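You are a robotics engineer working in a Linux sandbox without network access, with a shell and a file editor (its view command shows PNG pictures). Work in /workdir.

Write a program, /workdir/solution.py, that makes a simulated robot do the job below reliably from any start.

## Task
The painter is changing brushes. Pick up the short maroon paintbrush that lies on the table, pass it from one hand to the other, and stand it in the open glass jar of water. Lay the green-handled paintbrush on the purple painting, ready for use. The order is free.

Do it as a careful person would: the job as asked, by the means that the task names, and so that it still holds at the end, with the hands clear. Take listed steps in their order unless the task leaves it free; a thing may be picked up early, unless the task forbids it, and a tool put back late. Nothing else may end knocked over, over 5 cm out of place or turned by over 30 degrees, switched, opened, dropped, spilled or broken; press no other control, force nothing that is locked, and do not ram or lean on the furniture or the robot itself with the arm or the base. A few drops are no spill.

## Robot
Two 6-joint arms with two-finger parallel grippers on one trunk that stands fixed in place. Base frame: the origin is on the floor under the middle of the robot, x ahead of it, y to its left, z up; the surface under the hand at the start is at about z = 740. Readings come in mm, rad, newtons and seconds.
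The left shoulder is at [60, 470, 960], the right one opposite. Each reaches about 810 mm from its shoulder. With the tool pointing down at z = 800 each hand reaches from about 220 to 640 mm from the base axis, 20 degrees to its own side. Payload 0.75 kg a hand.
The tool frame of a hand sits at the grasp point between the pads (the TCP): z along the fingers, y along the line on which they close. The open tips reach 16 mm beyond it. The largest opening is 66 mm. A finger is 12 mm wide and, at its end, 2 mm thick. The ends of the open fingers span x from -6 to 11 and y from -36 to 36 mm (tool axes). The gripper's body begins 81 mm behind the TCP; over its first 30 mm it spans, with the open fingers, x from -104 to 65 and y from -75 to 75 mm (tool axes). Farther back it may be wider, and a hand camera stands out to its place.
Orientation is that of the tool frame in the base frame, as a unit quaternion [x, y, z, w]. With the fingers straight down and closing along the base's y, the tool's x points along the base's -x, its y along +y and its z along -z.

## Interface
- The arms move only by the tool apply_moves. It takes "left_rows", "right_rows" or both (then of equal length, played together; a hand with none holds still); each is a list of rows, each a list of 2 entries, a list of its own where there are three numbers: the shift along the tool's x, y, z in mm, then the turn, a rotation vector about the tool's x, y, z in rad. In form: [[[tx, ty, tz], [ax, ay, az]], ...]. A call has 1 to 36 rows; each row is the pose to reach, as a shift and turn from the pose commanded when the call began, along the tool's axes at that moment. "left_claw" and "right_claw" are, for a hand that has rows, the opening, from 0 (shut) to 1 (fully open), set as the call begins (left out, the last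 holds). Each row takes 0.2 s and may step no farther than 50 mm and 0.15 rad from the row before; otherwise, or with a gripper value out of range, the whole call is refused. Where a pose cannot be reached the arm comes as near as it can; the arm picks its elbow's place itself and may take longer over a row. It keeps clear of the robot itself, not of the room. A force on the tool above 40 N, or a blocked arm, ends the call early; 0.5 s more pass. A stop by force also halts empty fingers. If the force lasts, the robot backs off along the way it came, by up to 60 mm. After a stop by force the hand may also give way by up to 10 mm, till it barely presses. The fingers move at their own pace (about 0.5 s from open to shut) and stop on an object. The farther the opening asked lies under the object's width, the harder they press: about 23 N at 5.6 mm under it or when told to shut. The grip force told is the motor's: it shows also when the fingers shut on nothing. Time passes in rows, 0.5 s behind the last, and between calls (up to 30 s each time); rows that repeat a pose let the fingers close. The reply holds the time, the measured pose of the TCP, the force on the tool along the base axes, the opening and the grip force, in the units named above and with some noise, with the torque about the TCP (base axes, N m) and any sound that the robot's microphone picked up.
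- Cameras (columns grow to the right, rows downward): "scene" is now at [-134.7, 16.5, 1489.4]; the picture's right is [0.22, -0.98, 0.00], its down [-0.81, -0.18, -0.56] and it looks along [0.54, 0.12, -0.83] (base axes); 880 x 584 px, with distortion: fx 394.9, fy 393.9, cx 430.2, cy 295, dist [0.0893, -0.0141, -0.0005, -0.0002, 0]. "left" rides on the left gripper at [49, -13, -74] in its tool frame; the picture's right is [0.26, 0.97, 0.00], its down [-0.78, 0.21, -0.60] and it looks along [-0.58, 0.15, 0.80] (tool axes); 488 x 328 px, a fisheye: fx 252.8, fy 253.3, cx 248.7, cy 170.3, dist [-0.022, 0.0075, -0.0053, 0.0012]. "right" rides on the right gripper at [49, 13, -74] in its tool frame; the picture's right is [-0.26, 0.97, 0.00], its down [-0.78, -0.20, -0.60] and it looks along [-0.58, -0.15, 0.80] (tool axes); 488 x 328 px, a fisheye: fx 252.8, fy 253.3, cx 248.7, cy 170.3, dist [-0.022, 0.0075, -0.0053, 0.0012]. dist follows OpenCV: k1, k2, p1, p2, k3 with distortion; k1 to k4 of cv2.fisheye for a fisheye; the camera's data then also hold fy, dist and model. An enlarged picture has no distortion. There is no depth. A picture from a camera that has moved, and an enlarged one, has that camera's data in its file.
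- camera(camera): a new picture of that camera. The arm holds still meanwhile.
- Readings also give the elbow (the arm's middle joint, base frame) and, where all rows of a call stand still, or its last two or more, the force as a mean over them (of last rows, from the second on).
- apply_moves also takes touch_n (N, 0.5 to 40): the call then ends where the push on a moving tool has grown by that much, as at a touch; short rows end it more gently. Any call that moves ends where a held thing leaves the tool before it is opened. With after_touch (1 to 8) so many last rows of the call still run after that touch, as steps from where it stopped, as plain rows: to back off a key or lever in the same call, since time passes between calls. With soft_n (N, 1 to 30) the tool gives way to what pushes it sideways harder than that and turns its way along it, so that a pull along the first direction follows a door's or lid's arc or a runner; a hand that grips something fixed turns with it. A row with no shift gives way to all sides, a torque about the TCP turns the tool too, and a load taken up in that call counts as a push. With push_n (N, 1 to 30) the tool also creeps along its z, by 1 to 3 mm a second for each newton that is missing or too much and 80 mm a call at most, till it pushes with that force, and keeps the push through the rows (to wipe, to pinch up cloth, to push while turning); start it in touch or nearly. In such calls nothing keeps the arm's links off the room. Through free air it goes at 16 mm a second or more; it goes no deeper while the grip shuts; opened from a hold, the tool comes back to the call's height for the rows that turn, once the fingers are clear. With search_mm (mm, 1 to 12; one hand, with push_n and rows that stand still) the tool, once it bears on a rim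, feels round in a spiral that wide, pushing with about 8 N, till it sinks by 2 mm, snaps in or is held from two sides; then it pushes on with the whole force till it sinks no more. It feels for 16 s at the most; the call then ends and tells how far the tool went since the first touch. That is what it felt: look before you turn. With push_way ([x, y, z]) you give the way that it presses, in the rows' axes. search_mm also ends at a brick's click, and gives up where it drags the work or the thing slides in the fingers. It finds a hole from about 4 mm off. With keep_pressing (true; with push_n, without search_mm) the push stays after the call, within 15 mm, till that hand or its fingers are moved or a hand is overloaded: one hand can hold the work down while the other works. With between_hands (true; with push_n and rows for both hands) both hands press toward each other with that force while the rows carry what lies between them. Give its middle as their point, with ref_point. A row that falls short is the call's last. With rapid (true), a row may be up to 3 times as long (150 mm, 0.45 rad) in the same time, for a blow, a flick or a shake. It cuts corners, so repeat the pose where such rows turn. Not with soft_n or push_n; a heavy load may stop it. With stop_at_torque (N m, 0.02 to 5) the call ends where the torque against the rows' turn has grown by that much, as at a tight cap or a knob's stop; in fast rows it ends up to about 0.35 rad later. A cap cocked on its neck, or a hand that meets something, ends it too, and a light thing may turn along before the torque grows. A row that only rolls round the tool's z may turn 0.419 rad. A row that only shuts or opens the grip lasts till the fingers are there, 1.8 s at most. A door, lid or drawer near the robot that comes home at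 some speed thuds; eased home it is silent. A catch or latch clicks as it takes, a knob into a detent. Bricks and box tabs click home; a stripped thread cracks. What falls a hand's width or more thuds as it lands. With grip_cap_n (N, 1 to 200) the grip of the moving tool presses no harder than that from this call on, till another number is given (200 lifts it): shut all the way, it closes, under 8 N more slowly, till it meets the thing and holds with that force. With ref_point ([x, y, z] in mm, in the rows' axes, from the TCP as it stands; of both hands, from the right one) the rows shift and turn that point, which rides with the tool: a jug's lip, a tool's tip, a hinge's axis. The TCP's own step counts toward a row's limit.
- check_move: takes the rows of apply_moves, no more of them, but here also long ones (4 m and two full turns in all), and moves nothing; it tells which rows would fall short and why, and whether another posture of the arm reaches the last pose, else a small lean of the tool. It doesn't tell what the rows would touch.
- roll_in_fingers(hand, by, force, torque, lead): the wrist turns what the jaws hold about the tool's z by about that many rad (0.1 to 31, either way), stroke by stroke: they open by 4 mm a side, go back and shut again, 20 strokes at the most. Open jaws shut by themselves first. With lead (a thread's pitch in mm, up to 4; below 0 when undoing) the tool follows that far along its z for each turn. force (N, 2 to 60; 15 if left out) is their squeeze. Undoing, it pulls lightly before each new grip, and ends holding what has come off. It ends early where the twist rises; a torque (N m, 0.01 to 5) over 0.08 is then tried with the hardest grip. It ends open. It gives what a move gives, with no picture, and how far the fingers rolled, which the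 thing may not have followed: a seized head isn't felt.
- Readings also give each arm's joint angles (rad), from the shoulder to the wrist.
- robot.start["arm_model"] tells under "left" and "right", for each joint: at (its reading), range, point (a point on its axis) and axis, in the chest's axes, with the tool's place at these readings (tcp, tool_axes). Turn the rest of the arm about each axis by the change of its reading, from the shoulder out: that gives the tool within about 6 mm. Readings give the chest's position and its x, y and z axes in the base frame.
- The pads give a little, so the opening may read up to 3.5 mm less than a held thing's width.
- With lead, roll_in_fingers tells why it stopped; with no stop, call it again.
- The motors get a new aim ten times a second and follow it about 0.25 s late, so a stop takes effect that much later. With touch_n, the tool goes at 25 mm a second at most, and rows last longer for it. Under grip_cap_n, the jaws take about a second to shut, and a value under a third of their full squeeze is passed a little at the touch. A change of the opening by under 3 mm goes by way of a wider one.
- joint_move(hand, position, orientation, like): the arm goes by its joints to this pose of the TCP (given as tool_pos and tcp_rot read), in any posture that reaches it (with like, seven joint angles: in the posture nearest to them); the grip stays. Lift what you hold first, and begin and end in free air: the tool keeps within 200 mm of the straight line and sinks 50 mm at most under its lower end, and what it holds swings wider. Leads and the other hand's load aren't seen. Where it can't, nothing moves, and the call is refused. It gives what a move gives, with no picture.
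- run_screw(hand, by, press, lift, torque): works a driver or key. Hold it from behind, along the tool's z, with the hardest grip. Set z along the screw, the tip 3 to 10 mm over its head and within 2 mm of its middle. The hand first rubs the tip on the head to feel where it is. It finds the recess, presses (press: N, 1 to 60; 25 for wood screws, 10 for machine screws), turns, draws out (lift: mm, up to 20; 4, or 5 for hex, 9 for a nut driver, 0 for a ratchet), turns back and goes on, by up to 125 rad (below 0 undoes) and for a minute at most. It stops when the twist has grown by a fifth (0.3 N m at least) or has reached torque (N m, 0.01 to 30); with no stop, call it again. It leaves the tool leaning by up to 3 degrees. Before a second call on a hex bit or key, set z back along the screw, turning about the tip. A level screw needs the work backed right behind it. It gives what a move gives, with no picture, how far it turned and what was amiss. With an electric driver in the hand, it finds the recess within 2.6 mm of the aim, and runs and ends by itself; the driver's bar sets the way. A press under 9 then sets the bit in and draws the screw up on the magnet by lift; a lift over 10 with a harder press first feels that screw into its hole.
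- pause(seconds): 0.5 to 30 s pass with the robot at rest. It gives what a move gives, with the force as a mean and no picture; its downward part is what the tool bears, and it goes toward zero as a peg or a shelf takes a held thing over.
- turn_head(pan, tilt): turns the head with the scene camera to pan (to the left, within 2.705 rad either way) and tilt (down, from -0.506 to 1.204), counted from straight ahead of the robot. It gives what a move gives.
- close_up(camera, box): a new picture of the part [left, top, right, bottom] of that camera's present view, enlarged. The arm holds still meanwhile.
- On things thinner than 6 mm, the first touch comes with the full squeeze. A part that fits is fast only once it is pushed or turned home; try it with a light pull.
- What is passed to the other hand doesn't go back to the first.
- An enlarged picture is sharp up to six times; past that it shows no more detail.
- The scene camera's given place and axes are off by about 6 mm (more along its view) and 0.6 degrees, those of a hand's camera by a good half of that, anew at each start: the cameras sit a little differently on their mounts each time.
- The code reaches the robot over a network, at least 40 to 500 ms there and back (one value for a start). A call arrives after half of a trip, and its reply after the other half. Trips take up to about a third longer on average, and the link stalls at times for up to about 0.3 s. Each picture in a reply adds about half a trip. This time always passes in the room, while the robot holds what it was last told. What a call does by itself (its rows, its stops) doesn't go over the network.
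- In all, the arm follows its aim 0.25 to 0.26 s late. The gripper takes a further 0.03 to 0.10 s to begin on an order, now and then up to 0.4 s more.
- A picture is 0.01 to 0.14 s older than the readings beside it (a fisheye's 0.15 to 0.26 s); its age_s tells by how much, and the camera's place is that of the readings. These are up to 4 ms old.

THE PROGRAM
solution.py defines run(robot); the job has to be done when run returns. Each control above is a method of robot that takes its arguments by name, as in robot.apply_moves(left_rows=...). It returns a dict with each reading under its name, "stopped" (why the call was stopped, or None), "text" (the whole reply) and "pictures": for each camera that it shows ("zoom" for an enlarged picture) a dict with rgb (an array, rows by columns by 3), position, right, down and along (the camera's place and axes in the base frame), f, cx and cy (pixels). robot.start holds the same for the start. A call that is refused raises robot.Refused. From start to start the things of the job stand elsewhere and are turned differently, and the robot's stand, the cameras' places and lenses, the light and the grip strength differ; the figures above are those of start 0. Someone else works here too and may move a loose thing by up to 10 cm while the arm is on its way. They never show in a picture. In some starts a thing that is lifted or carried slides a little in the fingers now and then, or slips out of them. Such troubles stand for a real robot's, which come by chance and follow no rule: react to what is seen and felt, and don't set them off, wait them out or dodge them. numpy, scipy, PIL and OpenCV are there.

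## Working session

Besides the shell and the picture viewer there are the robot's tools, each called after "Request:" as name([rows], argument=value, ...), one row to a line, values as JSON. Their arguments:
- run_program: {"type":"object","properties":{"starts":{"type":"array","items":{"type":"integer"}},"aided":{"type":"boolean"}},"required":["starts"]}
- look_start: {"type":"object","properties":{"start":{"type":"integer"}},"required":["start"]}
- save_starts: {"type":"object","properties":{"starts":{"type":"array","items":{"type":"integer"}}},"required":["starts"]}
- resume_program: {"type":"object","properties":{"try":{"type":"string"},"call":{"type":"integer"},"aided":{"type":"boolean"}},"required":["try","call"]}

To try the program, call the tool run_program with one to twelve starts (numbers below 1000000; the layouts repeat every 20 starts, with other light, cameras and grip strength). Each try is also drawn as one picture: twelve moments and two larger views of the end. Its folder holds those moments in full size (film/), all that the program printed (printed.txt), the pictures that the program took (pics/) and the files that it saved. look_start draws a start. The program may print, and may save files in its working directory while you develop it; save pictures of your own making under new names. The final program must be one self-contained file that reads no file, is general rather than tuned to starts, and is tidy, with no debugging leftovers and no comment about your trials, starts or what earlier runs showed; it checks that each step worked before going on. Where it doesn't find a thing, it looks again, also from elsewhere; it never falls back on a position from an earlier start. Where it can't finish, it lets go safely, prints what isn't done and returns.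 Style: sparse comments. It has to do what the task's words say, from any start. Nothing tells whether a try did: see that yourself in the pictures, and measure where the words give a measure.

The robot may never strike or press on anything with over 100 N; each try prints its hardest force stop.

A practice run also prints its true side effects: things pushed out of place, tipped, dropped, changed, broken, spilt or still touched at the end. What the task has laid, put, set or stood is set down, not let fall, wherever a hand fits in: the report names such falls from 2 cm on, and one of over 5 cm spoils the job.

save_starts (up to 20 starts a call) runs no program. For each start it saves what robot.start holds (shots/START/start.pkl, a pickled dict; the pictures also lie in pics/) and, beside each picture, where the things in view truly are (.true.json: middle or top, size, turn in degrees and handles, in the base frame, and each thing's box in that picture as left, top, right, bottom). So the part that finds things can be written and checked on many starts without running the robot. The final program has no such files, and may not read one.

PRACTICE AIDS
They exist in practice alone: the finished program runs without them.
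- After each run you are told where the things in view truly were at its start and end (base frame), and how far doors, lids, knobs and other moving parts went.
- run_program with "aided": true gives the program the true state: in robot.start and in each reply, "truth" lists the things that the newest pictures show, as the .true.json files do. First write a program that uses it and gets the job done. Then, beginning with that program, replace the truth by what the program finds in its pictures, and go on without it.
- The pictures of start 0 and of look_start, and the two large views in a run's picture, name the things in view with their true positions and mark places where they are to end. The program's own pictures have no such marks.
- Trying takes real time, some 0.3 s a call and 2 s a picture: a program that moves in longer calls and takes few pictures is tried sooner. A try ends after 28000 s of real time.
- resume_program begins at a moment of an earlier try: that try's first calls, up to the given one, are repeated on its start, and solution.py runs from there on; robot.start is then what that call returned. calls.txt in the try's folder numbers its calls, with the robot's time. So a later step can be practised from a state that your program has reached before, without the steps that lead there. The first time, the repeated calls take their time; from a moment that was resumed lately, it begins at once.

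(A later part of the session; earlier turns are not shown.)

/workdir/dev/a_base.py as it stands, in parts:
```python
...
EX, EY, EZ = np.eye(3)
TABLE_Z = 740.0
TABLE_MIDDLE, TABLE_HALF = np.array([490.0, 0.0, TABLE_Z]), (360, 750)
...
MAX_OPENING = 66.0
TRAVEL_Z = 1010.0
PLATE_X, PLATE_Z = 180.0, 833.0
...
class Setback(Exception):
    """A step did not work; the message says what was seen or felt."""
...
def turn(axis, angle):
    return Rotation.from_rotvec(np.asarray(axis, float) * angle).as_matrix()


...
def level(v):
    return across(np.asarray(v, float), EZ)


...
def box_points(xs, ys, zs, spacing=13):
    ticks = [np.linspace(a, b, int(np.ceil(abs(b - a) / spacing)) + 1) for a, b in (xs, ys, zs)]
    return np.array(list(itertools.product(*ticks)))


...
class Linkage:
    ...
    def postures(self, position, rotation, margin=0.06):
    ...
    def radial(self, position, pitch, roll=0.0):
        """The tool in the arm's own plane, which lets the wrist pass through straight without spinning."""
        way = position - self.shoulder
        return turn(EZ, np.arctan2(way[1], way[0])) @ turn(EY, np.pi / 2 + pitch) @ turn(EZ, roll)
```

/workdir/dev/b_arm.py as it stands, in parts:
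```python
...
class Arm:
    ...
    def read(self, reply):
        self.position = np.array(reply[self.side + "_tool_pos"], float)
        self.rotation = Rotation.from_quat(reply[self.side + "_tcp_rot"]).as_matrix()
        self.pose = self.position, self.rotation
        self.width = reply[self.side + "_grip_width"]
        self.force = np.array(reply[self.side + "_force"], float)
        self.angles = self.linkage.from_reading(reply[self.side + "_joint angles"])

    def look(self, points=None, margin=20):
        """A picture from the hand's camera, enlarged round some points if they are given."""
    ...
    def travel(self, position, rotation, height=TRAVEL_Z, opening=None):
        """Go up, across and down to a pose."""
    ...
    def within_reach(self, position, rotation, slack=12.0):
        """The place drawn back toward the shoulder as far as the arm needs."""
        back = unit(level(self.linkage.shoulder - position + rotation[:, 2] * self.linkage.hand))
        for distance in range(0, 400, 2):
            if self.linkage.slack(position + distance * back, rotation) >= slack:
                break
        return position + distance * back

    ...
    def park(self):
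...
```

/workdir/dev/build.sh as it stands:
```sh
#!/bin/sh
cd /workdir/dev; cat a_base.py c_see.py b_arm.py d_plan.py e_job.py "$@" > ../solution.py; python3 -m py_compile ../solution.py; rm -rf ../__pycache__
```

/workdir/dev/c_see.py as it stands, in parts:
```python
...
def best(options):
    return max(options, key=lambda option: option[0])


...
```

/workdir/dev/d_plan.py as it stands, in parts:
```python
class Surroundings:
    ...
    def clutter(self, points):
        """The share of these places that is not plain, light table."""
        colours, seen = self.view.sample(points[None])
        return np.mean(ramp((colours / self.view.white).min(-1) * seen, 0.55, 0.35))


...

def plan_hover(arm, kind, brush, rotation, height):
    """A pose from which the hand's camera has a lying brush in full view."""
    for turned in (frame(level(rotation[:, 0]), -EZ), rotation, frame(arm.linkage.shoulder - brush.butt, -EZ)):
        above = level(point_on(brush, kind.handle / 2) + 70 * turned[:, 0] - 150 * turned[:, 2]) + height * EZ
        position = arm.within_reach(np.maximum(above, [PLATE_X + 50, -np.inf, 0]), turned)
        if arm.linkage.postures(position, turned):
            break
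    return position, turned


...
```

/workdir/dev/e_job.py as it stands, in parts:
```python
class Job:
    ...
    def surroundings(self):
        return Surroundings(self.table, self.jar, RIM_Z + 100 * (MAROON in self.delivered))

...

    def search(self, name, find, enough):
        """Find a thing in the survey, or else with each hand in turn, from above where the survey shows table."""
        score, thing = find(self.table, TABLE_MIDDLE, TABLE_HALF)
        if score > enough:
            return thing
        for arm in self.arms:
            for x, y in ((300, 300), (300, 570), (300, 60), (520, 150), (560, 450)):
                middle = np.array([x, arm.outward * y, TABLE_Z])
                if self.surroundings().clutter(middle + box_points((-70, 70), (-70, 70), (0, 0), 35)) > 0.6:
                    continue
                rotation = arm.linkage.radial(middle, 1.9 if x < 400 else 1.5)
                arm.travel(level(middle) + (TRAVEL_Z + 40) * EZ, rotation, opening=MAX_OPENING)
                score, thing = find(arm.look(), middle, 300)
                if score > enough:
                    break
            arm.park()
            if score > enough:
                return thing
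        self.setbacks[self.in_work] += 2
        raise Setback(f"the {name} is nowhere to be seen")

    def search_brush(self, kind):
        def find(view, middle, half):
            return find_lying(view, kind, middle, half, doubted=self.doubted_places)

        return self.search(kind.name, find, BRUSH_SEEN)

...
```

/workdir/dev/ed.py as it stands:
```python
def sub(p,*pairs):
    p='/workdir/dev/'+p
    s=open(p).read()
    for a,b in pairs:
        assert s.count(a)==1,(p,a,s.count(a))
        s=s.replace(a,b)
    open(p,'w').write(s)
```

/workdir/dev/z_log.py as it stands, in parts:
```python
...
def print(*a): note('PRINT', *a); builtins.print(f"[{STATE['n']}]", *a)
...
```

Request:
run_program(starts=[93,173,193,213,233,111,131,109])

```text
start 93: the program ran to its end; ended at 460 s after 294 calls; force stops 0; side effects: none; picture: runs/021_start93/film.png
truly, at the start (base frame, mm): short maroon paintbrush middle [289.0, -414.0, 744.0], turned -130.0 degrees; brush jar top [305.0, -266.0, 744.0], turned -116.0 degrees; flat paintbrush middle [613.0, 241.0, 747.0], turned 28.0 degrees; painted canvas panel middle [523.0, -127.0, 742.0], turned 135.0 degrees; glass jar middle [305.0, -266.0, 791.0], turned -116.0 degrees; lid middle [389.0, -530.0, 747.0], turned 135.0 degrees
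truly, at the end (base frame, mm): short maroon paintbrush middle [304.0, -246.0, 841.0], turned -83.0 degrees; flat paintbrush middle [517.0, -141.0, 751.0], turned 45.0 degrees; painted canvas panel middle [523.0, -130.0, 742.0], turned 135.0 degrees; lid middle [389.0, -530.0, 747.0], turned 135.0 degrees; glass jar middle [305.0, -266.0, 791.0], turned -116.0 degrees; flat paintbrush middle [298.0, -790.0, 864.0], turned 159.0 degrees; round paintbrush middle [322.0, -774.0, 834.0], turned 109.0 degrees; flat paintbrush middle [370.0, -791.0, 853.0], turned -1.0 degrees; flat paintbrush middle [344.0, -778.0, 832.0], turned 56.0 degrees; tablet middle [677.0, 647.0, 1034.0], turned 136.0 degrees; flat paintbrush middle [303.0, -810.0, 827.0], turned 174.0 degrees; long maroon paintbrush middle [302.0, -840.0, 880.0], turned -143.0 degrees; flat paintbrush middle [360.0, -804.0, 827.0], turned -29.0 degrees; flat paintbrush middle [309.0, -820.0, 823.0], turned -162.0 degrees; round paintbrush middle [352.0, -828.0, 835.0], turned -38.0 degrees
[73] Setback: the left arm does not reach the painting
[294] Done: the green brush is lying on the painting.
[294] Done: the maroon brush is standing in the jar.

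start 173: the program ran to its end; ended at 318 s after 201 calls; force stops 0; side effects: none; picture: runs/021_start173/film.png
truly, at the start (base frame, mm): short maroon paintbrush middle [289.0, -414.0, 744.0], turned -130.0 degrees; brush jar top [305.0, -266.0, 744.0], turned -116.0 degrees; flat paintbrush middle [613.0, 241.0, 747.0], turned 29.0 degrees; painted canvas panel middle [523.0, -127.0, 742.0], turned 135.0 degrees; lid middle [389.0, -530.0, 747.0], turned 135.0 degrees; glass jar middle [305.0, -266.0, 791.0], turned -116.0 degrees; flat paintbrush middle [344.0, -778.0, 832.0], turned 56.0 degrees; flat paintbrush middle [370.0, -791.0, 853.0], turned -1.0 degrees; round paintbrush middle [322.0, -774.0, 834.0], turned 109.0 degrees; flat paintbrush middle [298.0, -790.0, 864.0], turned 159.0 degrees; sky blue paint pot middle [714.0, 21.0, 751.0], turned 71.0 degrees; flat paintbrush middle [360.0, -804.0, 827.0], turned -29.0 degrees
truly, at the end (base frame, mm): short maroon paintbrush middle [306.0, -247.0, 841.0], turned -86.0 degrees; flat paintbrush middle [468.0, -40.0, 751.0], turned -134.0 degrees; painted canvas panel middle [514.0, -117.0, 742.0], turned 135.0 degrees; lid middle [389.0, -530.0, 747.0], turned 135.0 degrees; glass jar middle [305.0, -266.0, 791.0], turned -116.0 degrees; flat paintbrush middle [298.0, -790.0, 864.0], turned 159.0 degrees; round paintbrush middle [322.0, -774.0, 834.0], turned 109.0 degrees; flat paintbrush middle [370.0, -791.0, 853.0], turned -1.0 degrees; flat paintbrush middle [344.0, -778.0, 832.0], turned 56.0 degrees; tablet middle [677.0, 647.0, 1034.0], turned 137.0 degrees; flat paintbrush middle [303.0, -810.0, 827.0], turned 174.0 degrees; long maroon paintbrush middle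 [302.0, -840.0, 880.0], turned -143.0 degrees; flat paintbrush middle [360.0, -804.0, 827.0], turned -29.0 degrees; flat paintbrush middle [309.0, -820.0, 823.0], turned -162.0 degrees; round paintbrush middle [352.0, -828.0, 835.0], turned -38.0 degrees
[201] Done: the green brush is lying on the painting.
[201] Done: the maroon brush is standing in the jar.

start 193: the program ran to its end; ended at 482 s after 300 calls; force stops 0; side effects: none; picture: runs/021_start193/film.png
truly, at the start (base frame, mm): short maroon paintbrush middle [289.0, -414.0, 744.0], turned -130.0 degrees; brush jar top [305.0, -266.0, 744.0], turned -116.0 degrees; flat paintbrush middle [613.0, 241.0, 747.0], turned 29.0 degrees; painted canvas panel middle [523.0, -127.0, 742.0], turned 135.0 degrees; glass jar middle [305.0, -266.0, 791.0], turned -116.0 degrees; lid middle [389.0, -530.0, 747.0], turned 135.0 degrees; flat paintbrush middle [370.0, -791.0, 853.0], turned -1.0 degrees; flat paintbrush middle [344.0, -778.0, 832.0], turned 56.0 degrees; round paintbrush middle [322.0, -774.0, 834.0], turned 109.0 degrees; flat paintbrush middle [298.0, -790.0, 864.0], turned 159.0 degrees
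truly, at the end (base frame, mm): short maroon paintbrush middle [299.0, -252.0, 834.0], turned -69.0 degrees; flat paintbrush middle [512.0, -130.0, 751.0], turned 45.0 degrees; painted canvas panel middle [516.0, -123.0, 742.0], turned 135.0 degrees; lid middle [389.0, -530.0, 747.0], turned 135.0 degrees; glass jar middle [305.0, -266.0, 791.0], turned -116.0 degrees; flat paintbrush middle [298.0, -790.0, 864.0], turned 159.0 degrees; round paintbrush middle [322.0, -774.0, 834.0], turned 109.0 degrees; flat paintbrush middle [370.0, -791.0, 853.0], turned -1.0 degrees; flat paintbrush middle [344.0, -778.0, 832.0], turned 56.0 degrees; tablet middle [677.0, 647.0, 1034.0], turned 137.0 degrees; flat paintbrush middle [303.0, -810.0, 827.0], turned 174.0 degrees; long maroon paintbrush middle [302.0, -840.0, 880.0], turned -143.0 degrees; flat paintbrush middle [360.0, -804.0, 827.0], turned -29.0 degrees; flat paintbrush middle [309.0, -820.0, 823.0], turned -162.0 degrees; round paintbrush middle [352.0, -828.0, 835.0], turned -38.0 degrees
[76] Setback: the left arm does not reach the painting
[300] Done: the green brush is lying on the painting.
[300] Done: the maroon brush is standing in the jar.

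start 213: the program ran to its end; ended at 334 s after 214 calls; force stops 0; side effects: none; picture: runs/021_start213/film.png
truly, at the start (base frame, mm): short maroon paintbrush middle [289.0, -414.0, 744.0], turned -130.0 degrees; brush jar top [305.0, -266.0, 744.0], turned -116.0 degrees; flat paintbrush middle [613.0, 241.0, 747.0], turned 28.0 degrees; painted canvas panel middle [523.0, -127.0, 742.0], turned 135.0 degrees; glass jar middle [305.0, -266.0, 791.0], turned -116.0 degrees; lid middle [389.0, -530.0, 747.0], turned 135.0 degrees
truly, at the end (base frame, mm): short maroon paintbrush middle [298.0, -253.0, 833.0], turned -66.0 degrees; flat paintbrush middle [426.0, -56.0, 751.0], turned -132.0 degrees; painted canvas panel middle [513.0, -118.0, 742.0], turned 134.0 degrees; lid middle [389.0, -530.0, 747.0], turned 135.0 degrees; glass jar middle [305.0, -266.0, 791.0], turned -116.0 degrees; flat paintbrush middle [298.0, -790.0, 864.0], turned 159.0 degrees; round paintbrush middle [322.0, -774.0, 834.0], turned 109.0 degrees; flat paintbrush middle [370.0, -791.0, 853.0], turned -1.0 degrees; flat paintbrush middle [344.0, -778.0, 832.0], turned 56.0 degrees; tablet middle [677.0, 647.0, 1034.0], turned 136.0 degrees; flat paintbrush middle [303.0, -810.0, 827.0], turned 174.0 degrees; long maroon paintbrush middle [302.0, -840.0, 880.0], turned -143.0 degrees; flat paintbrush middle [360.0, -804.0, 827.0], turned -29.0 degrees; flat paintbrush middle [309.0, -820.0, 823.0], turned -162.0 degrees; round paintbrush middle [352.0, -828.0, 835.0], turned -38.0 degrees
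[214] Done: the green brush is lying on the painting.
[214] Done: the maroon brush is standing in the jar.

start 233: the program ran to its end; ended at 440 s after 294 calls; force stops 0; side effects: none; picture: runs/021_start233/film.png
truly, at the start (base frame, mm): short maroon paintbrush middle [289.0, -414.0, 744.0], turned -130.0 degrees; brush jar top [305.0, -266.0, 744.0], turned -116.0 degrees; flat paintbrush middle [613.0, 241.0, 747.0], turned 29.0 degrees; painted canvas panel middle [523.0, -127.0, 742.0], turned 135.0 degrees; glass jar middle [305.0, -266.0, 791.0], turned -116.0 degrees; lid middle [389.0, -530.0, 747.0], turned 135.0 degrees; sky blue paint pot middle [714.0, 21.0, 751.0], turned 71.0 degrees; mauve paint pot middle [743.0, -10.0, 751.0], turned -40.0 degrees; black paint pot middle [744.0, 50.0, 751.0], turned -40.0 degrees
truly, at the end (base frame, mm): short maroon paintbrush middle [305.0, -251.0, 833.0], turned -82.0 degrees; flat paintbrush middle [528.0, -137.0, 751.0], turned 30.0 degrees; painted canvas panel middle [519.0, -124.0, 742.0], turned 135.0 degrees; lid middle [389.0, -530.0, 747.0], turned 135.0 degrees; glass jar middle [305.0, -266.0, 791.0], turned -116.0 degrees; flat paintbrush middle [298.0, -790.0, 864.0], turned 159.0 degrees; round paintbrush middle [322.0, -774.0, 834.0], turned 109.0 degrees; flat paintbrush middle [370.0, -791.0, 853.0], turned -1.0 degrees; flat paintbrush middle [344.0, -778.0, 832.0], turned 56.0 degrees; tablet middle [677.0, 647.0, 1034.0], turned 137.0 degrees; flat paintbrush middle [303.0, -810.0, 827.0], turned 174.0 degrees; long maroon paintbrush middle [302.0, -840.0, 880.0], turned -143.0 degrees; flat paintbrush middle [360.0, -804.0, 827.0], turned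 -29.0 degrees; flat paintbrush middle [309.0, -820.0, 823.0], turned -162.0 degrees; round paintbrush middle [352.0, -828.0, 835.0], turned -38.0 degrees
[78] Setback: the left arm does not reach the painting
[294] Done: the green brush is lying on the painting.
[294] Done: the maroon brush is standing in the jar.

start 111: the program ran to its end; ended at 426 s after 304 calls; force stops 0; side effects: none; picture: runs/021_start111/film.png
truly, at the start (base frame, mm): short maroon paintbrush middle [650.0, -218.0, 744.0], turned 1.0 degrees; brush jar top [513.0, -31.0, 744.0], turned 4.0 degrees; flat paintbrush middle [312.0, 223.0, 747.0], turned -94.0 degrees; painted canvas panel middle [510.0, 230.0, 742.0], turned 180.0 degrees; glass jar middle [513.0, -31.0, 791.0], turned 4.0 degrees; sky blue paint pot middle [540.0, 469.0, 751.0], turned 116.0 degrees; mauve paint pot middle [582.0, 468.0, 751.0], turned 5.0 degrees; black paint pot middle [541.0, 511.0, 751.0], turned 5.0 degrees; pink paint pot middle [624.0, 467.0, 751.0], turned -32.0 degrees; grey paint pot middle [583.0, 510.0, 751.0], turned -32.0 degrees; ice blue paint pot middle [666.0, 466.0, 751.0], turned 116.0 degrees; paint palette middle [646.0, 488.0, 748.0], turned 179.0 degrees; red paint pot middle [625.0, 509.0, 751.0], turned -69.0 degrees
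truly, at the end (base frame, mm): short maroon paintbrush middle [531.0, -40.0, 841.0], turned 161.0 degrees; brush jar top [513.0, -31.0, 744.0], turned 4.0 degrees; flat paintbrush middle [513.0, 228.0, 751.0], turned -89.0 degrees; painted canvas panel middle [512.0, 230.0, 742.0], turned -180.0 degrees; sky blue paint pot middle [540.0, 469.0, 751.0], turned 116.0 degrees; black paint pot middle [541.0, 511.0, 751.0], turned 5.0 degrees; mauve paint pot middle [582.0, 468.0, 751.0], turned 5.0 degrees; grey paint pot middle [583.0, 510.0, 751.0], turned -32.0 degrees; paint rag middle [517.0, 679.0, 749.0], its own corners [[586.0, 772.0, 743.0], [451.0, 778.0, 755.0], [451.0, 583.0, 754.0], [589.0, 584.0, 750.0]], 63% lying open
[137] Setback: the grip did not suit the other hand, so the brush was laid down anew
[304] Done: the green brush is lying on the painting.
[304] Done: the maroon brush is standing in the jar.

start 131: the program ran to its end; ended at 405 s after 268 calls; force stops 0; side effects: none; picture: runs/021_start131/film.png
truly, at the start (base frame, mm): short maroon paintbrush middle [650.0, -218.0, 744.0], turned 1.0 degrees; brush jar top [513.0, -31.0, 744.0], turned 4.0 degrees; flat paintbrush middle [312.0, 223.0, 747.0], turned -94.0 degrees; painted canvas panel middle [510.0, 230.0, 742.0], turned 180.0 degrees; glass jar middle [513.0, -31.0, 791.0], turned 4.0 degrees; sky blue paint pot middle [540.0, 469.0, 751.0], turned 116.0 degrees; mauve paint pot middle [582.0, 468.0, 751.0], turned 5.0 degrees; black paint pot middle [541.0, 511.0, 751.0], turned 5.0 degrees; pink paint pot middle [624.0, 467.0, 751.0], turned -32.0 degrees; grey paint pot middle [583.0, 510.0, 751.0], turned -32.0 degrees; ice blue paint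 pot middle [666.0, 466.0, 751.0], turned 116.0 degrees; paint palette middle [646.0, 488.0, 748.0], turned 179.0 degrees; red paint pot middle [625.0, 509.0, 751.0], turned -69.0 degrees; coral paint pot middle [667.0, 508.0, 751.0], turned 5.0 degrees; violet paint pot middle [708.0, 465.0, 751.0], turned 42.0 degrees; cream paint pot middle [709.0, 507.0, 751.0], turned 5.0 degrees
truly, at the end (base frame, mm): short maroon paintbrush middle [529.0, -42.0, 842.0], turned 149.0 degrees; brush jar top [513.0, -31.0, 744.0], turned 4.0 degrees; flat paintbrush middle [506.0, 238.0, 751.0], turned -89.0 degrees; painted canvas panel middle [514.0, 230.0, 742.0], turned -180.0 degrees; sky blue paint pot middle [540.0, 469.0, 751.0], turned 116.0 degrees; black paint pot middle [541.0, 511.0, 751.0], turned 5.0 degrees; mauve paint pot middle [582.0, 468.0, 751.0], turned 5.0 degrees; grey paint pot middle [583.0, 510.0, 751.0], turned -32.0 degrees; paint rag middle [517.0, 679.0, 749.0], its own corners [[586.0, 772.0, 743.0], [451.0, 778.0, 755.0], [451.0, 583.0, 754.0], [589.0, 584.0, 750.0]], 63% lying open
[134] Setback: the grip did not suit the other hand, so the brush was laid down anew
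[268] Done: the green brush is lying on the painting.
[268] Done: the maroon brush is standing in the jar.

start 109: the program ran to its end; ended at 331 s after 207 calls; force stops 0; side effects: none; picture: runs/021_start109/film.png
truly, at the start (base frame, mm): short maroon paintbrush middle [496.0, -154.0, 744.0], turned -162.0 degrees; brush jar top [364.0, -11.0, 744.0], turned -124.0 degrees; flat paintbrush middle [309.0, 341.0, 747.0], turned -90.0 degrees; painted canvas panel middle [510.0, 230.0, 742.0], turned -180.0 degrees; glass jar middle [364.0, -11.0, 791.0], turned -124.0 degrees; sky blue paint pot middle [540.0, 469.0, 751.0], turned 116.0 degrees; mauve paint pot middle [582.0, 468.0, 751.0], turned 5.0 degrees; black paint pot middle [541.0, 511.0, 751.0], turned 5.0 degrees
truly, at the end (base frame, mm): short maroon paintbrush middle [383.0, -7.0, 840.0], turned -164.0 degrees; brush jar top [364.0, -11.0, 744.0], turned -124.0 degrees; flat paintbrush middle [533.0, 240.0, 751.0], turned -93.0 degrees; painted canvas panel middle [516.0, 230.0, 742.0], turned -180.0 degrees; sky blue paint pot middle [540.0, 469.0, 751.0], turned 116.0 degrees; black paint pot middle [541.0, 511.0, 751.0], turned 5.0 degrees; mauve paint pot middle [582.0, 468.0, 751.0], turned 5.0 degrees; grey paint pot middle [583.0, 510.0, 751.0], turned -32.0 degrees
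[207] Done: the green brush is lying on the painting.
[207] Done: the maroon brush is standing in the jar.
```

```bash
cd /workdir; cat > dev/y_blind.py <<'E'


_search = Job.search
def _blind(self, name, find, enough):
    done = self.__dict__.setdefault('blinded', set())
    if name in done: return _search(self, name, find, enough)
    done.add(name); first = [True]
    def f(view, middle, half):
        if first and first.pop(): return 0, None
        r = find(view, middle, half); print(name, middle[:2], round(r[0], 2)); return r
    return _search(self, name, f, enough)
Job.search = _blind
E
sh dev/build.sh z_log.py y_blind.py
```

```text
(no output)
```

Request:
run_program(starts=[13,11,1,8], aided=true)

```text
start 13: the program ran to its end; ended at 386 s after 231 calls; force stops 0; side effects: none; picture: runs/022_start13/film.png
truly, at the start (base frame, mm): short maroon paintbrush middle [289.0, -414.0, 744.0], turned -130.0 degrees; brush jar top [305.0, -266.0, 744.0], turned -116.0 degrees; flat paintbrush middle [613.0, 241.0, 747.0], turned 29.0 degrees; painted canvas panel middle [523.0, -127.0, 742.0], turned 135.0 degrees; glass jar middle [305.0, -266.0, 791.0], turned -116.0 degrees; lid middle [389.0, -530.0, 747.0], turned 135.0 degrees; flat paintbrush middle [344.0, -778.0, 832.0], turned 56.0 degrees; flat paintbrush middle [370.0, -791.0, 853.0], turned -1.0 degrees; round paintbrush middle [322.0, -774.0, 834.0], turned 109.0 degrees; sky blue paint pot middle [714.0, 21.0, 751.0], turned 71.0 degrees; flat paintbrush middle [298.0, -790.0, 864.0], turned 159.0 degrees
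truly, at the end (base frame, mm): short maroon paintbrush middle [304.0, -250.0, 834.0], turned -79.0 degrees; flat paintbrush middle [477.0, -34.0, 751.0], turned 30.0 degrees; painted canvas panel middle [519.0, -119.0, 742.0], turned 135.0 degrees; lid middle [389.0, -530.0, 747.0], turned 135.0 degrees; glass jar middle [305.0, -266.0, 791.0], turned -116.0 degrees; flat paintbrush middle [298.0, -790.0, 864.0], turned 159.0 degrees; round paintbrush middle [322.0, -774.0, 834.0], turned 109.0 degrees; flat paintbrush middle [370.0, -791.0, 853.0], turned -1.0 degrees; flat paintbrush middle [344.0, -778.0, 832.0], turned 56.0 degrees; tablet middle [677.0, 647.0, 1034.0], turned 137.0 degrees; flat paintbrush middle [303.0, -810.0, 827.0], turned 174.0 degrees; long maroon paintbrush middle [302.0, -840.0, 880.0], turned -143.0 degrees; flat paintbrush middle [360.0, -804.0, 827.0], turned -29.0 degrees; flat paintbrush middle [309.0, -820.0, 823.0], turned -162.0 degrees; round paintbrush middle [352.0, -828.0, 835.0], turned -38.0 degrees
[14] Setback: the left arm has no posture for [ 300.   60. 1050.]
[21] Setback: the left arm has no posture for [ 300.   60. 1050.]
[105] Setback: the left arm has no posture for [ 300.   60. 1050.]
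[231] Done: the green brush is lying on the painting.
[231] Done: the maroon brush is standing in the jar.

start 11: the program ran to its end; ended at 500 s after 317 calls; force stops 0; side effects: none; picture: runs/022_start11/film.png
truly, at the start (base frame, mm): short maroon paintbrush middle [650.0, -218.0, 744.0], turned 1.0 degrees; brush jar top [513.0, -31.0, 744.0], turned 4.0 degrees; flat paintbrush middle [312.0, 223.0, 747.0], turned -94.0 degrees; painted canvas panel middle [510.0, 230.0, 742.0], turned 180.0 degrees; sky blue paint pot middle [540.0, 469.0, 751.0], turned 116.0 degrees; glass jar middle [513.0, -31.0, 791.0], turned 4.0 degrees; mauve paint pot middle [582.0, 468.0, 751.0], turned 5.0 degrees; black paint pot middle [541.0, 511.0, 751.0], turned 5.0 degrees; pink paint pot middle [624.0, 467.0, 751.0], turned -32.0 degrees; grey paint pot middle [583.0, 510.0, 751.0], turned -32.0 degrees; ice blue paint pot middle [666.0, 466.0, 751.0], turned 116.0 degrees; paint palette middle [646.0, 488.0, 748.0], turned 179.0 degrees; red paint pot middle [625.0, 509.0, 751.0], turned -69.0 degrees; coral paint pot middle [667.0, 508.0, 751.0], turned 5.0 degrees; violet paint pot middle [708.0, 465.0, 751.0], turned 42.0 degrees; cream paint pot middle [709.0, 507.0, 751.0], turned 5.0 degrees
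truly, at the end (base frame, mm): short maroon paintbrush middle [532.0, -33.0, 842.0], turned 173.0 degrees; brush jar top [513.0, -31.0, 744.0], turned 4.0 degrees; flat paintbrush middle [500.0, 235.0, 751.0], turned -90.0 degrees; painted canvas panel middle [520.0, 230.0, 742.0], turned -180.0 degrees; sky blue paint pot middle [540.0, 469.0, 751.0], turned 116.0 degrees; black paint pot middle [541.0, 511.0, 751.0], turned 5.0 degrees; mauve paint pot middle [582.0, 468.0, 751.0], turned 5.0 degrees; grey paint pot middle [583.0, 510.0, 751.0], turned -32.0 degrees
[17] green brush [300. 300.] 0.58
[23] painting [300. 300.] 0.7
[99] maroon brush [300. 300.] 0.0
[102] maroon brush [300. 570.] 0.23
[102] Setback: the left arm has no posture for [ 300.   60. 1050.]
[171] Setback: the grip did not suit the other hand, so the brush was laid down anew
[317] Done: the green brush is lying on the painting.
[317] Done: the maroon brush is standing in the jar.

start 1: the program ran to its end; ended at 345 s after 227 calls; force stops 0; side effects: none; picture: runs/022_start1/film.png
truly, at the start (base frame, mm): short maroon paintbrush middle [484.0, -141.0, 744.0], turned -128.0 degrees; brush jar top [344.0, -83.0, 744.0], turned 89.0 degrees; flat paintbrush middle [328.0, 511.0, 747.0], turned 4.0 degrees; painted canvas panel middle [460.0, 230.0, 742.0], turned 180.0 degrees; glass jar middle [344.0, -83.0, 791.0], turned 89.0 degrees; sky blue paint pot middle [490.0, 469.0, 751.0], turned 116.0 degrees; mauve paint pot middle [532.0, 468.0, 751.0], turned 5.0 degrees; black paint pot middle [491.0, 511.0, 751.0], turned 5.0 degrees; pink paint pot middle [574.0, 467.0, 751.0], turned -32.0 degrees; grey paint pot middle [533.0, 510.0, 751.0],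 turned -32.0 degrees; paint palette middle [596.0, 488.0, 748.0], turned 179.0 degrees; red paint pot middle [575.0, 509.0, 751.0], turned -69.0 degrees; ice blue paint pot middle [616.0, 466.0, 751.0], turned 116.0 degrees; coral paint pot middle [617.0, 508.0, 751.0], turned 5.0 degrees; violet paint pot middle [658.0, 465.0, 751.0], turned 42.0 degrees; cream paint pot middle [659.0, 507.0, 751.0], turned 5.0 degrees
truly, at the end (base frame, mm): short maroon paintbrush middle [333.0, -66.0, 842.0], turned -58.0 degrees; brush jar top [344.0, -83.0, 744.0], turned 89.0 degrees; flat paintbrush middle [458.0, 248.0, 751.0], turned 45.0 degrees; painted canvas panel middle [461.0, 229.0, 742.0], turned -180.0 degrees; sky blue paint pot middle [490.0, 469.0, 751.0], turned 116.0 degrees; black paint pot middle [491.0, 511.0, 751.0], turned 5.0 degrees; mauve paint pot middle [532.0, 468.0, 751.0], turned 5.0 degrees; grey paint pot middle [533.0, 510.0, 751.0], turned -32.0 degrees; paint rag middle [467.0, 679.0, 749.0], its own corners [[536.0, 772.0, 743.0], [401.0, 778.0, 755.0], [401.0, 583.0, 754.0], [539.0, 584.0, 750.0]], 63% lying open; pink paint pot middle [574.0, 467.0, 751.0], turned -32.0 degrees; red paint pot middle [575.0, 509.0, 751.0], turned -69.0 degrees
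[15] green brush [300. 300.] 0.94
[21] painting [300. 300.] 0.78
[83] maroon brush [300. 300.] 0.18
[87] maroon brush [300. 570.] 0.0
[87] Setback: the left arm has no posture for [ 300.   60. 1050.]
[227] Done: the green brush is lying on the painting.
[227] Done: the maroon brush is standing in the jar.

start 8: the program ran to its end; ended at 388 s after 252 calls; force stops 0; side effects: none; picture: runs/022_start8/film.png
truly, at the start (base frame, mm): short maroon paintbrush middle [659.0, -322.0, 744.0], turned -77.0 degrees; flat paintbrush middle [365.0, 238.0, 747.0], turned -81.0 degrees; painted canvas panel middle [610.0, 230.0, 742.0], turned -180.0 degrees; glass jar middle [476.0, -8.0, 791.0], turned -141.0 degrees
truly, at the end (base frame, mm): short maroon paintbrush middle [493.0, -17.0, 841.0], turned 163.0 degrees; brush jar top [476.0, -8.0, 744.0], turned -141.0 degrees; flat paintbrush middle [619.0, 235.0, 751.0], turned -95.0 degrees; painted canvas panel middle [599.0, 233.0, 742.0], turned 180.0 degrees
[15] green brush [300. 300.] 0.91
[21] painting [300. 300.] 0.46
[94] maroon brush [300. 300.] 0.2
[97] maroon brush [300. 570.] 0.25
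[104] Setback: the left hand does not see the maroon brush
[252] Done: the green brush is lying on the painting.
[252] Done: the maroon brush is standing in the jar.
```

```bash
cd /workdir; python3 - <<'E'
p='/workdir/dev/e_job.py'; s=open(p).read()
a=s.index('    def search(self'); b=s.index('    def search_brush')
s=s[:a]+'''    def search(self, name, find, enough):
        """Find a thing in the survey, or else from above with each hand in turn."""
        score, thing = find(self.table, TABLE_MIDDLE, TABLE_HALF)
        if score > enough:
            return thing
        for arm in self.arms:
            for middle, pose in plan_lookouts(arm, self.surroundings()):
                if score < 1.7 * enough:
                    arm.travel(*pose, opening=MAX_OPENING)
                    score, thing = best([(score, thing), find(arm.look(), middle, 300)])
            arm.park()
        if score > enough:
            return thing
        self.setbacks[self.in_work] += 2
        raise Setback(f"the {name} is nowhere to be seen")

'''+s[b:]
open(p,'w').write(s)
exec(open('/workdir/dev/ed.py').read())
sub('d_plan.py',
('''def plan_hover(''','''def plan_lookouts(arm, around):
    """Places where the survey shows table, and so nothing tall, each with a pose from which the hand overlooks it."""
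    for x, y in ((300, 300), (300, 570), (560, 450), (520, 150), (300, 60)):
        middle = np.array([x, arm.outward * y, TABLE_Z])
        above = level(middle) + LOOKOUT_Z * EZ
        rotations = [arm.linkage.radial(middle, pitch) for pitch in np.arange(1.9 if x < 400 else 1.5, 1.2, -0.1)]
        poses = [(arm.within_reach(above, rotation, 25), rotation) for rotation in rotations]
        poses = [pose for pose in poses if arm.linkage.postures(*pose, 0.1)]
        if poses and around.clutter(middle + box_points((-70, 70), (-70, 70), (0, 0), 35)) < 0.6:
            yield middle, poses[0]


def plan_hover('''))
sub('a_base.py',("TRAVEL_Z = 1010.0","TRAVEL_Z, LOOKOUT_Z = 1010.0, 1050.0"))
E
sh dev/build.sh z_log.py y_blind.py; awk 'length>120' dev/[a-e]_*.py
```

```text
(no output)
```

Request:
run_program(starts=[13,11,1,8], aided=true)

```text
start 13: the program ran to its end; ended at 424 s after 249 calls; force stops 0; side effects: none; picture: runs/023_start13/film.png
truly, at the start (base frame, mm): short maroon paintbrush middle [289.0, -414.0, 744.0], turned -130.0 degrees; brush jar top [305.0, -266.0, 744.0], turned -116.0 degrees; flat paintbrush middle [613.0, 241.0, 747.0], turned 29.0 degrees; painted canvas panel middle [523.0, -127.0, 742.0], turned 135.0 degrees; glass jar middle [305.0, -266.0, 791.0], turned -116.0 degrees; lid middle [389.0, -530.0, 747.0], turned 135.0 degrees; flat paintbrush middle [344.0, -778.0, 832.0], turned 56.0 degrees; flat paintbrush middle [370.0, -791.0, 853.0], turned -1.0 degrees; round paintbrush middle [322.0, -774.0, 834.0], turned 109.0 degrees; sky blue paint pot middle [714.0, 21.0, 751.0], turned 71.0 degrees; flat paintbrush middle [298.0, -790.0, 864.0], turned 159.0 degrees
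truly, at the end (base frame, mm): short maroon paintbrush middle [303.0, -247.0, 840.0], turned -81.0 degrees; flat paintbrush middle [479.0, -39.0, 751.0], turned 32.0 degrees; painted canvas panel middle [521.0, -123.0, 742.0], turned 135.0 degrees; lid middle [389.0, -530.0, 747.0], turned 135.0 degrees; glass jar middle [305.0, -266.0, 791.0], turned -116.0 degrees; flat paintbrush middle [298.0, -790.0, 864.0], turned 159.0 degrees; round paintbrush middle [322.0, -774.0, 834.0], turned 109.0 degrees; flat paintbrush middle [370.0, -791.0, 853.0], turned -1.0 degrees; flat paintbrush middle [344.0, -778.0, 832.0], turned 56.0 degrees; tablet middle [677.0, 647.0, 1034.0], turned 137.0 degrees; flat paintbrush middle [303.0, -810.0, 827.0], turned 174.0 degrees; long maroon paintbrush middle [302.0, -840.0, 880.0], turned -143.0 degrees; flat paintbrush middle [360.0, -804.0, 827.0], turned -29.0 degrees; flat paintbrush middle [309.0, -820.0, 823.0], turned -162.0 degrees; round paintbrush middle [352.0, -828.0, 835.0], turned -38.0 degrees
[17] green brush [520. 150.] 0.93
[23] painting [520. 150.] 0.39
[26] painting [300.  60.] 0.46
[32] painting [ 300. -300.] 0.46
[35] painting [ 300. -570.] 0.06
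[38] painting [ 560. -450.] 0.14
[41] painting [ 520. -150.] 0.55
[44] painting [300. -60.] 0.55
[110] maroon brush [520. 150.] 0.22
[113] maroon brush [300.  60.] 0.06
[119] maroon brush [ 300. -300.] 0.85
[249] Done: the green brush is lying on the painting.
[249] Done: the maroon brush is standing in the jar.

start 11: the program ran to its end; ended at 490 s after 312 calls; force stops 0; side effects: none; picture: runs/023_start11/film.png
truly, at the start (base frame, mm): short maroon paintbrush middle [650.0, -218.0, 744.0], turned 1.0 degrees; brush jar top [513.0, -31.0, 744.0], turned 4.0 degrees; flat paintbrush middle [312.0, 223.0, 747.0], turned -94.0 degrees; painted canvas panel middle [510.0, 230.0, 742.0], turned 180.0 degrees; sky blue paint pot middle [540.0, 469.0, 751.0], turned 116.0 degrees; glass jar middle [513.0, -31.0, 791.0], turned 4.0 degrees; mauve paint pot middle [582.0, 468.0, 751.0], turned 5.0 degrees; black paint pot middle [541.0, 511.0, 751.0], turned 5.0 degrees; pink paint pot middle [624.0, 467.0, 751.0], turned -32.0 degrees; grey paint pot middle [583.0, 510.0, 751.0], turned -32.0 degrees; ice blue paint pot middle [666.0, 466.0, 751.0], turned 116.0 degrees; paint palette middle [646.0, 488.0, 748.0], turned 179.0 degrees; red paint pot middle [625.0, 509.0, 751.0], turned -69.0 degrees; coral paint pot middle [667.0, 508.0, 751.0], turned 5.0 degrees; violet paint pot middle [708.0, 465.0, 751.0], turned 42.0 degrees; cream paint pot middle [709.0, 507.0, 751.0], turned 5.0 degrees
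truly, at the end (base frame, mm): short maroon paintbrush middle [531.0, -37.0, 841.0], turned 166.0 degrees; brush jar top [513.0, -31.0, 744.0], turned 4.0 degrees; flat paintbrush middle [503.0, 233.0, 751.0], turned -90.0 degrees; painted canvas panel middle [520.0, 229.0, 742.0], turned 180.0 degrees; sky blue paint pot middle [540.0, 469.0, 751.0], turned 116.0 degrees; black paint pot middle [541.0, 511.0, 751.0], turned 5.0 degrees; mauve paint pot middle [582.0, 468.0, 751.0], turned 5.0 degrees; grey paint pot middle [583.0, 510.0, 751.0], turned -32.0 degrees
[17] green brush [300. 300.] 0.58
[23] painting [300. 300.] 0.7
[98] maroon brush [300. 300.] 0.0
[101] maroon brush [300. 570.] 0.27
[104] maroon brush [560. 450.] 0.0
[107] maroon brush [520. 150.] 0.0
[110] maroon brush [300.  60.] 0.0
[116] maroon brush [ 300. -300.] 0.0
[119] maroon brush [ 560. -450.] 0.48
[173] Setback: the grip did not suit the other hand, so the brush was laid down anew
[312] Done: the green brush is lying on the painting.
[312] Done: the maroon brush is standing in the jar.

start 1: the program ran to its end; ended at 349 s after 228 calls; force stops 0; side effects: none; picture: runs/023_start1/film.png
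truly, at the start (base frame, mm): short maroon paintbrush middle [484.0, -141.0, 744.0], turned -128.0 degrees; brush jar top [344.0, -83.0, 744.0], turned 89.0 degrees; flat paintbrush middle [328.0, 511.0, 747.0], turned 4.0 degrees; painted canvas panel middle [460.0, 230.0, 742.0], turned 180.0 degrees; glass jar middle [344.0, -83.0, 791.0], turned 89.0 degrees; sky blue paint pot middle [490.0, 469.0, 751.0], turned 116.0 degrees; mauve paint pot middle [532.0, 468.0, 751.0], turned 5.0 degrees; black paint pot middle [491.0, 511.0, 751.0], turned 5.0 degrees; pink paint pot middle [574.0, 467.0, 751.0], turned -32.0 degrees; grey paint pot middle [533.0, 510.0, 751.0], turned -32.0 degrees; paint palette middle [596.0, 488.0, 748.0], turned 179.0 degrees; red paint pot middle [575.0, 509.0, 751.0], turned -69.0 degrees; ice blue paint pot middle [616.0, 466.0, 751.0], turned 116.0 degrees; coral paint pot middle [617.0, 508.0, 751.0], turned 5.0 degrees; violet paint pot middle [658.0, 465.0, 751.0], turned 42.0 degrees; cream paint pot middle [659.0, 507.0, 751.0], turned 5.0 degrees
truly, at the end (base frame, mm): short maroon paintbrush middle [331.0, -69.0, 842.0], turned -47.0 degrees; brush jar top [344.0, -83.0, 744.0], turned 89.0 degrees; flat paintbrush middle [459.0, 247.0, 751.0], turned 45.0 degrees; painted canvas panel middle [461.0, 229.0, 742.0], turned 180.0 degrees; sky blue paint pot middle [490.0, 469.0, 751.0], turned 116.0 degrees; black paint pot middle [491.0, 511.0, 751.0], turned 5.0 degrees; mauve paint pot middle [532.0, 468.0, 751.0], turned 5.0 degrees; grey paint pot middle [533.0, 510.0, 751.0], turned -32.0 degrees; paint rag middle [467.0, 679.0, 749.0], its own corners [[536.0, 772.0, 743.0], [401.0, 778.0, 755.0], [401.0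, 583.0, 754.0], [539.0, 584.0, 750.0]], 63% lying open; pink paint pot middle [574.0, 467.0, 751.0], turned -32.0 degrees; red paint pot middle [575.0, 509.0, 751.0], turned -69.0 degrees; paint palette middle [596.0, 488.0, 748.0], turned 179.0 degrees
[15] green brush [300. 300.] 0.93
[21] painting [300. 300.] 0.78
[84] maroon brush [300. 300.] 0.19
[87] maroon brush [300. 570.] 0.0
[90] maroon brush [560. 450.] 0.17
[93] maroon brush [520. 150.] 0.55
[228] Done: the green brush is lying on the painting.
[228] Done: the maroon brush is standing in the jar.

start 8: the program ran to its end; ended at 400 s after 259 calls; force stops 0; side effects: none; picture: runs/023_start8/film.png
truly, at the start (base frame, mm): short maroon paintbrush middle [659.0, -322.0, 744.0], turned -77.0 degrees; flat paintbrush middle [365.0, 238.0, 747.0], turned -81.0 degrees; painted canvas panel middle [610.0, 230.0, 742.0], turned -180.0 degrees; glass jar middle [476.0, -8.0, 791.0], turned -141.0 degrees
truly, at the end (base frame, mm): short maroon paintbrush middle [494.0, -15.0, 840.0], turned 163.0 degrees; brush jar top [476.0, -8.0, 744.0], turned -141.0 degrees; flat paintbrush middle [618.0, 235.0, 751.0], turned -95.0 degrees; painted canvas panel middle [599.0, 234.0, 742.0], turned 180.0 degrees
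[15] green brush [300. 300.] 0.92
[21] painting [300. 300.] 0.46
[24] painting [300. 570.] 0.05
[27] painting [560. 450.] 0.39
[30] painting [520. 150.] 0.76
[104] maroon brush [300. 300.] 0.04
[107] maroon brush [300. 570.] 0.3
[110] maroon brush [560. 450.] 0.24
[113] maroon brush [520. 150.] 0.2
[116] maroon brush [300.  60.] 0.04
[122] maroon brush [ 560. -450.] 0.64
[259] Done: the green brush is lying on the painting.
[259] Done: the maroon brush is standing in the jar.
```

```bash
cd /workdir; sh dev/build.sh; cp solution.py dev/good_024.py; md5sum solution.py; awk 'length>120' solution.py; python3 -m pyflakes solution.py 2>&1 | head; grep -n -E "open\(|truth|pickle|print\(" solution.py; python3 - <<'E'
import ast,re
s=open('/workdir/solution.py').read(); t=ast.parse(s)
names=[n.name for n in ast.walk(t) if isinstance(n,(ast.FunctionDef,ast.ClassDef))]+[x.id for n in t.body if isinstance(n,ast.Assign) for x in ast.walk(n.targets[0]) if isinstance(x,ast.Name)]
print('unused:',[n for n in names if len(re.findall(r'\b'+n+r'\b',s))<2])
E
grep -n "#" solution.py
```

```text
3b473293b8cc63cd37ffdaaf00cf11f9  solution.py
python3.13: No module named pyflakes
1320:                print("Setback:", setback)
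1325:                print(f"Done: the {kind.name} is {place}.")
1327:                print(f"Not done: the {kind.name} was not seen {place}.")
unused: []
25:# Places along a brush count from the butt of its handle.
231:# Height over the rim, radius and weight of the circles that the jar's glass shows.
298:    # An edge with more of the dark handle beyond it is only a streak of gloss.
300:    # An edge without the handle's colour inside it is that of a shadow or of something else.
688:            # An absolute move, so that the aim is known exactly again.
705:            # Friction also stalls the arm, until it has got going.
865:        # Once passed, a brush that falls must be within the taker's reach.
1049:        # A leaning hand stands on one finger, and has to sink as the fingers close.
```

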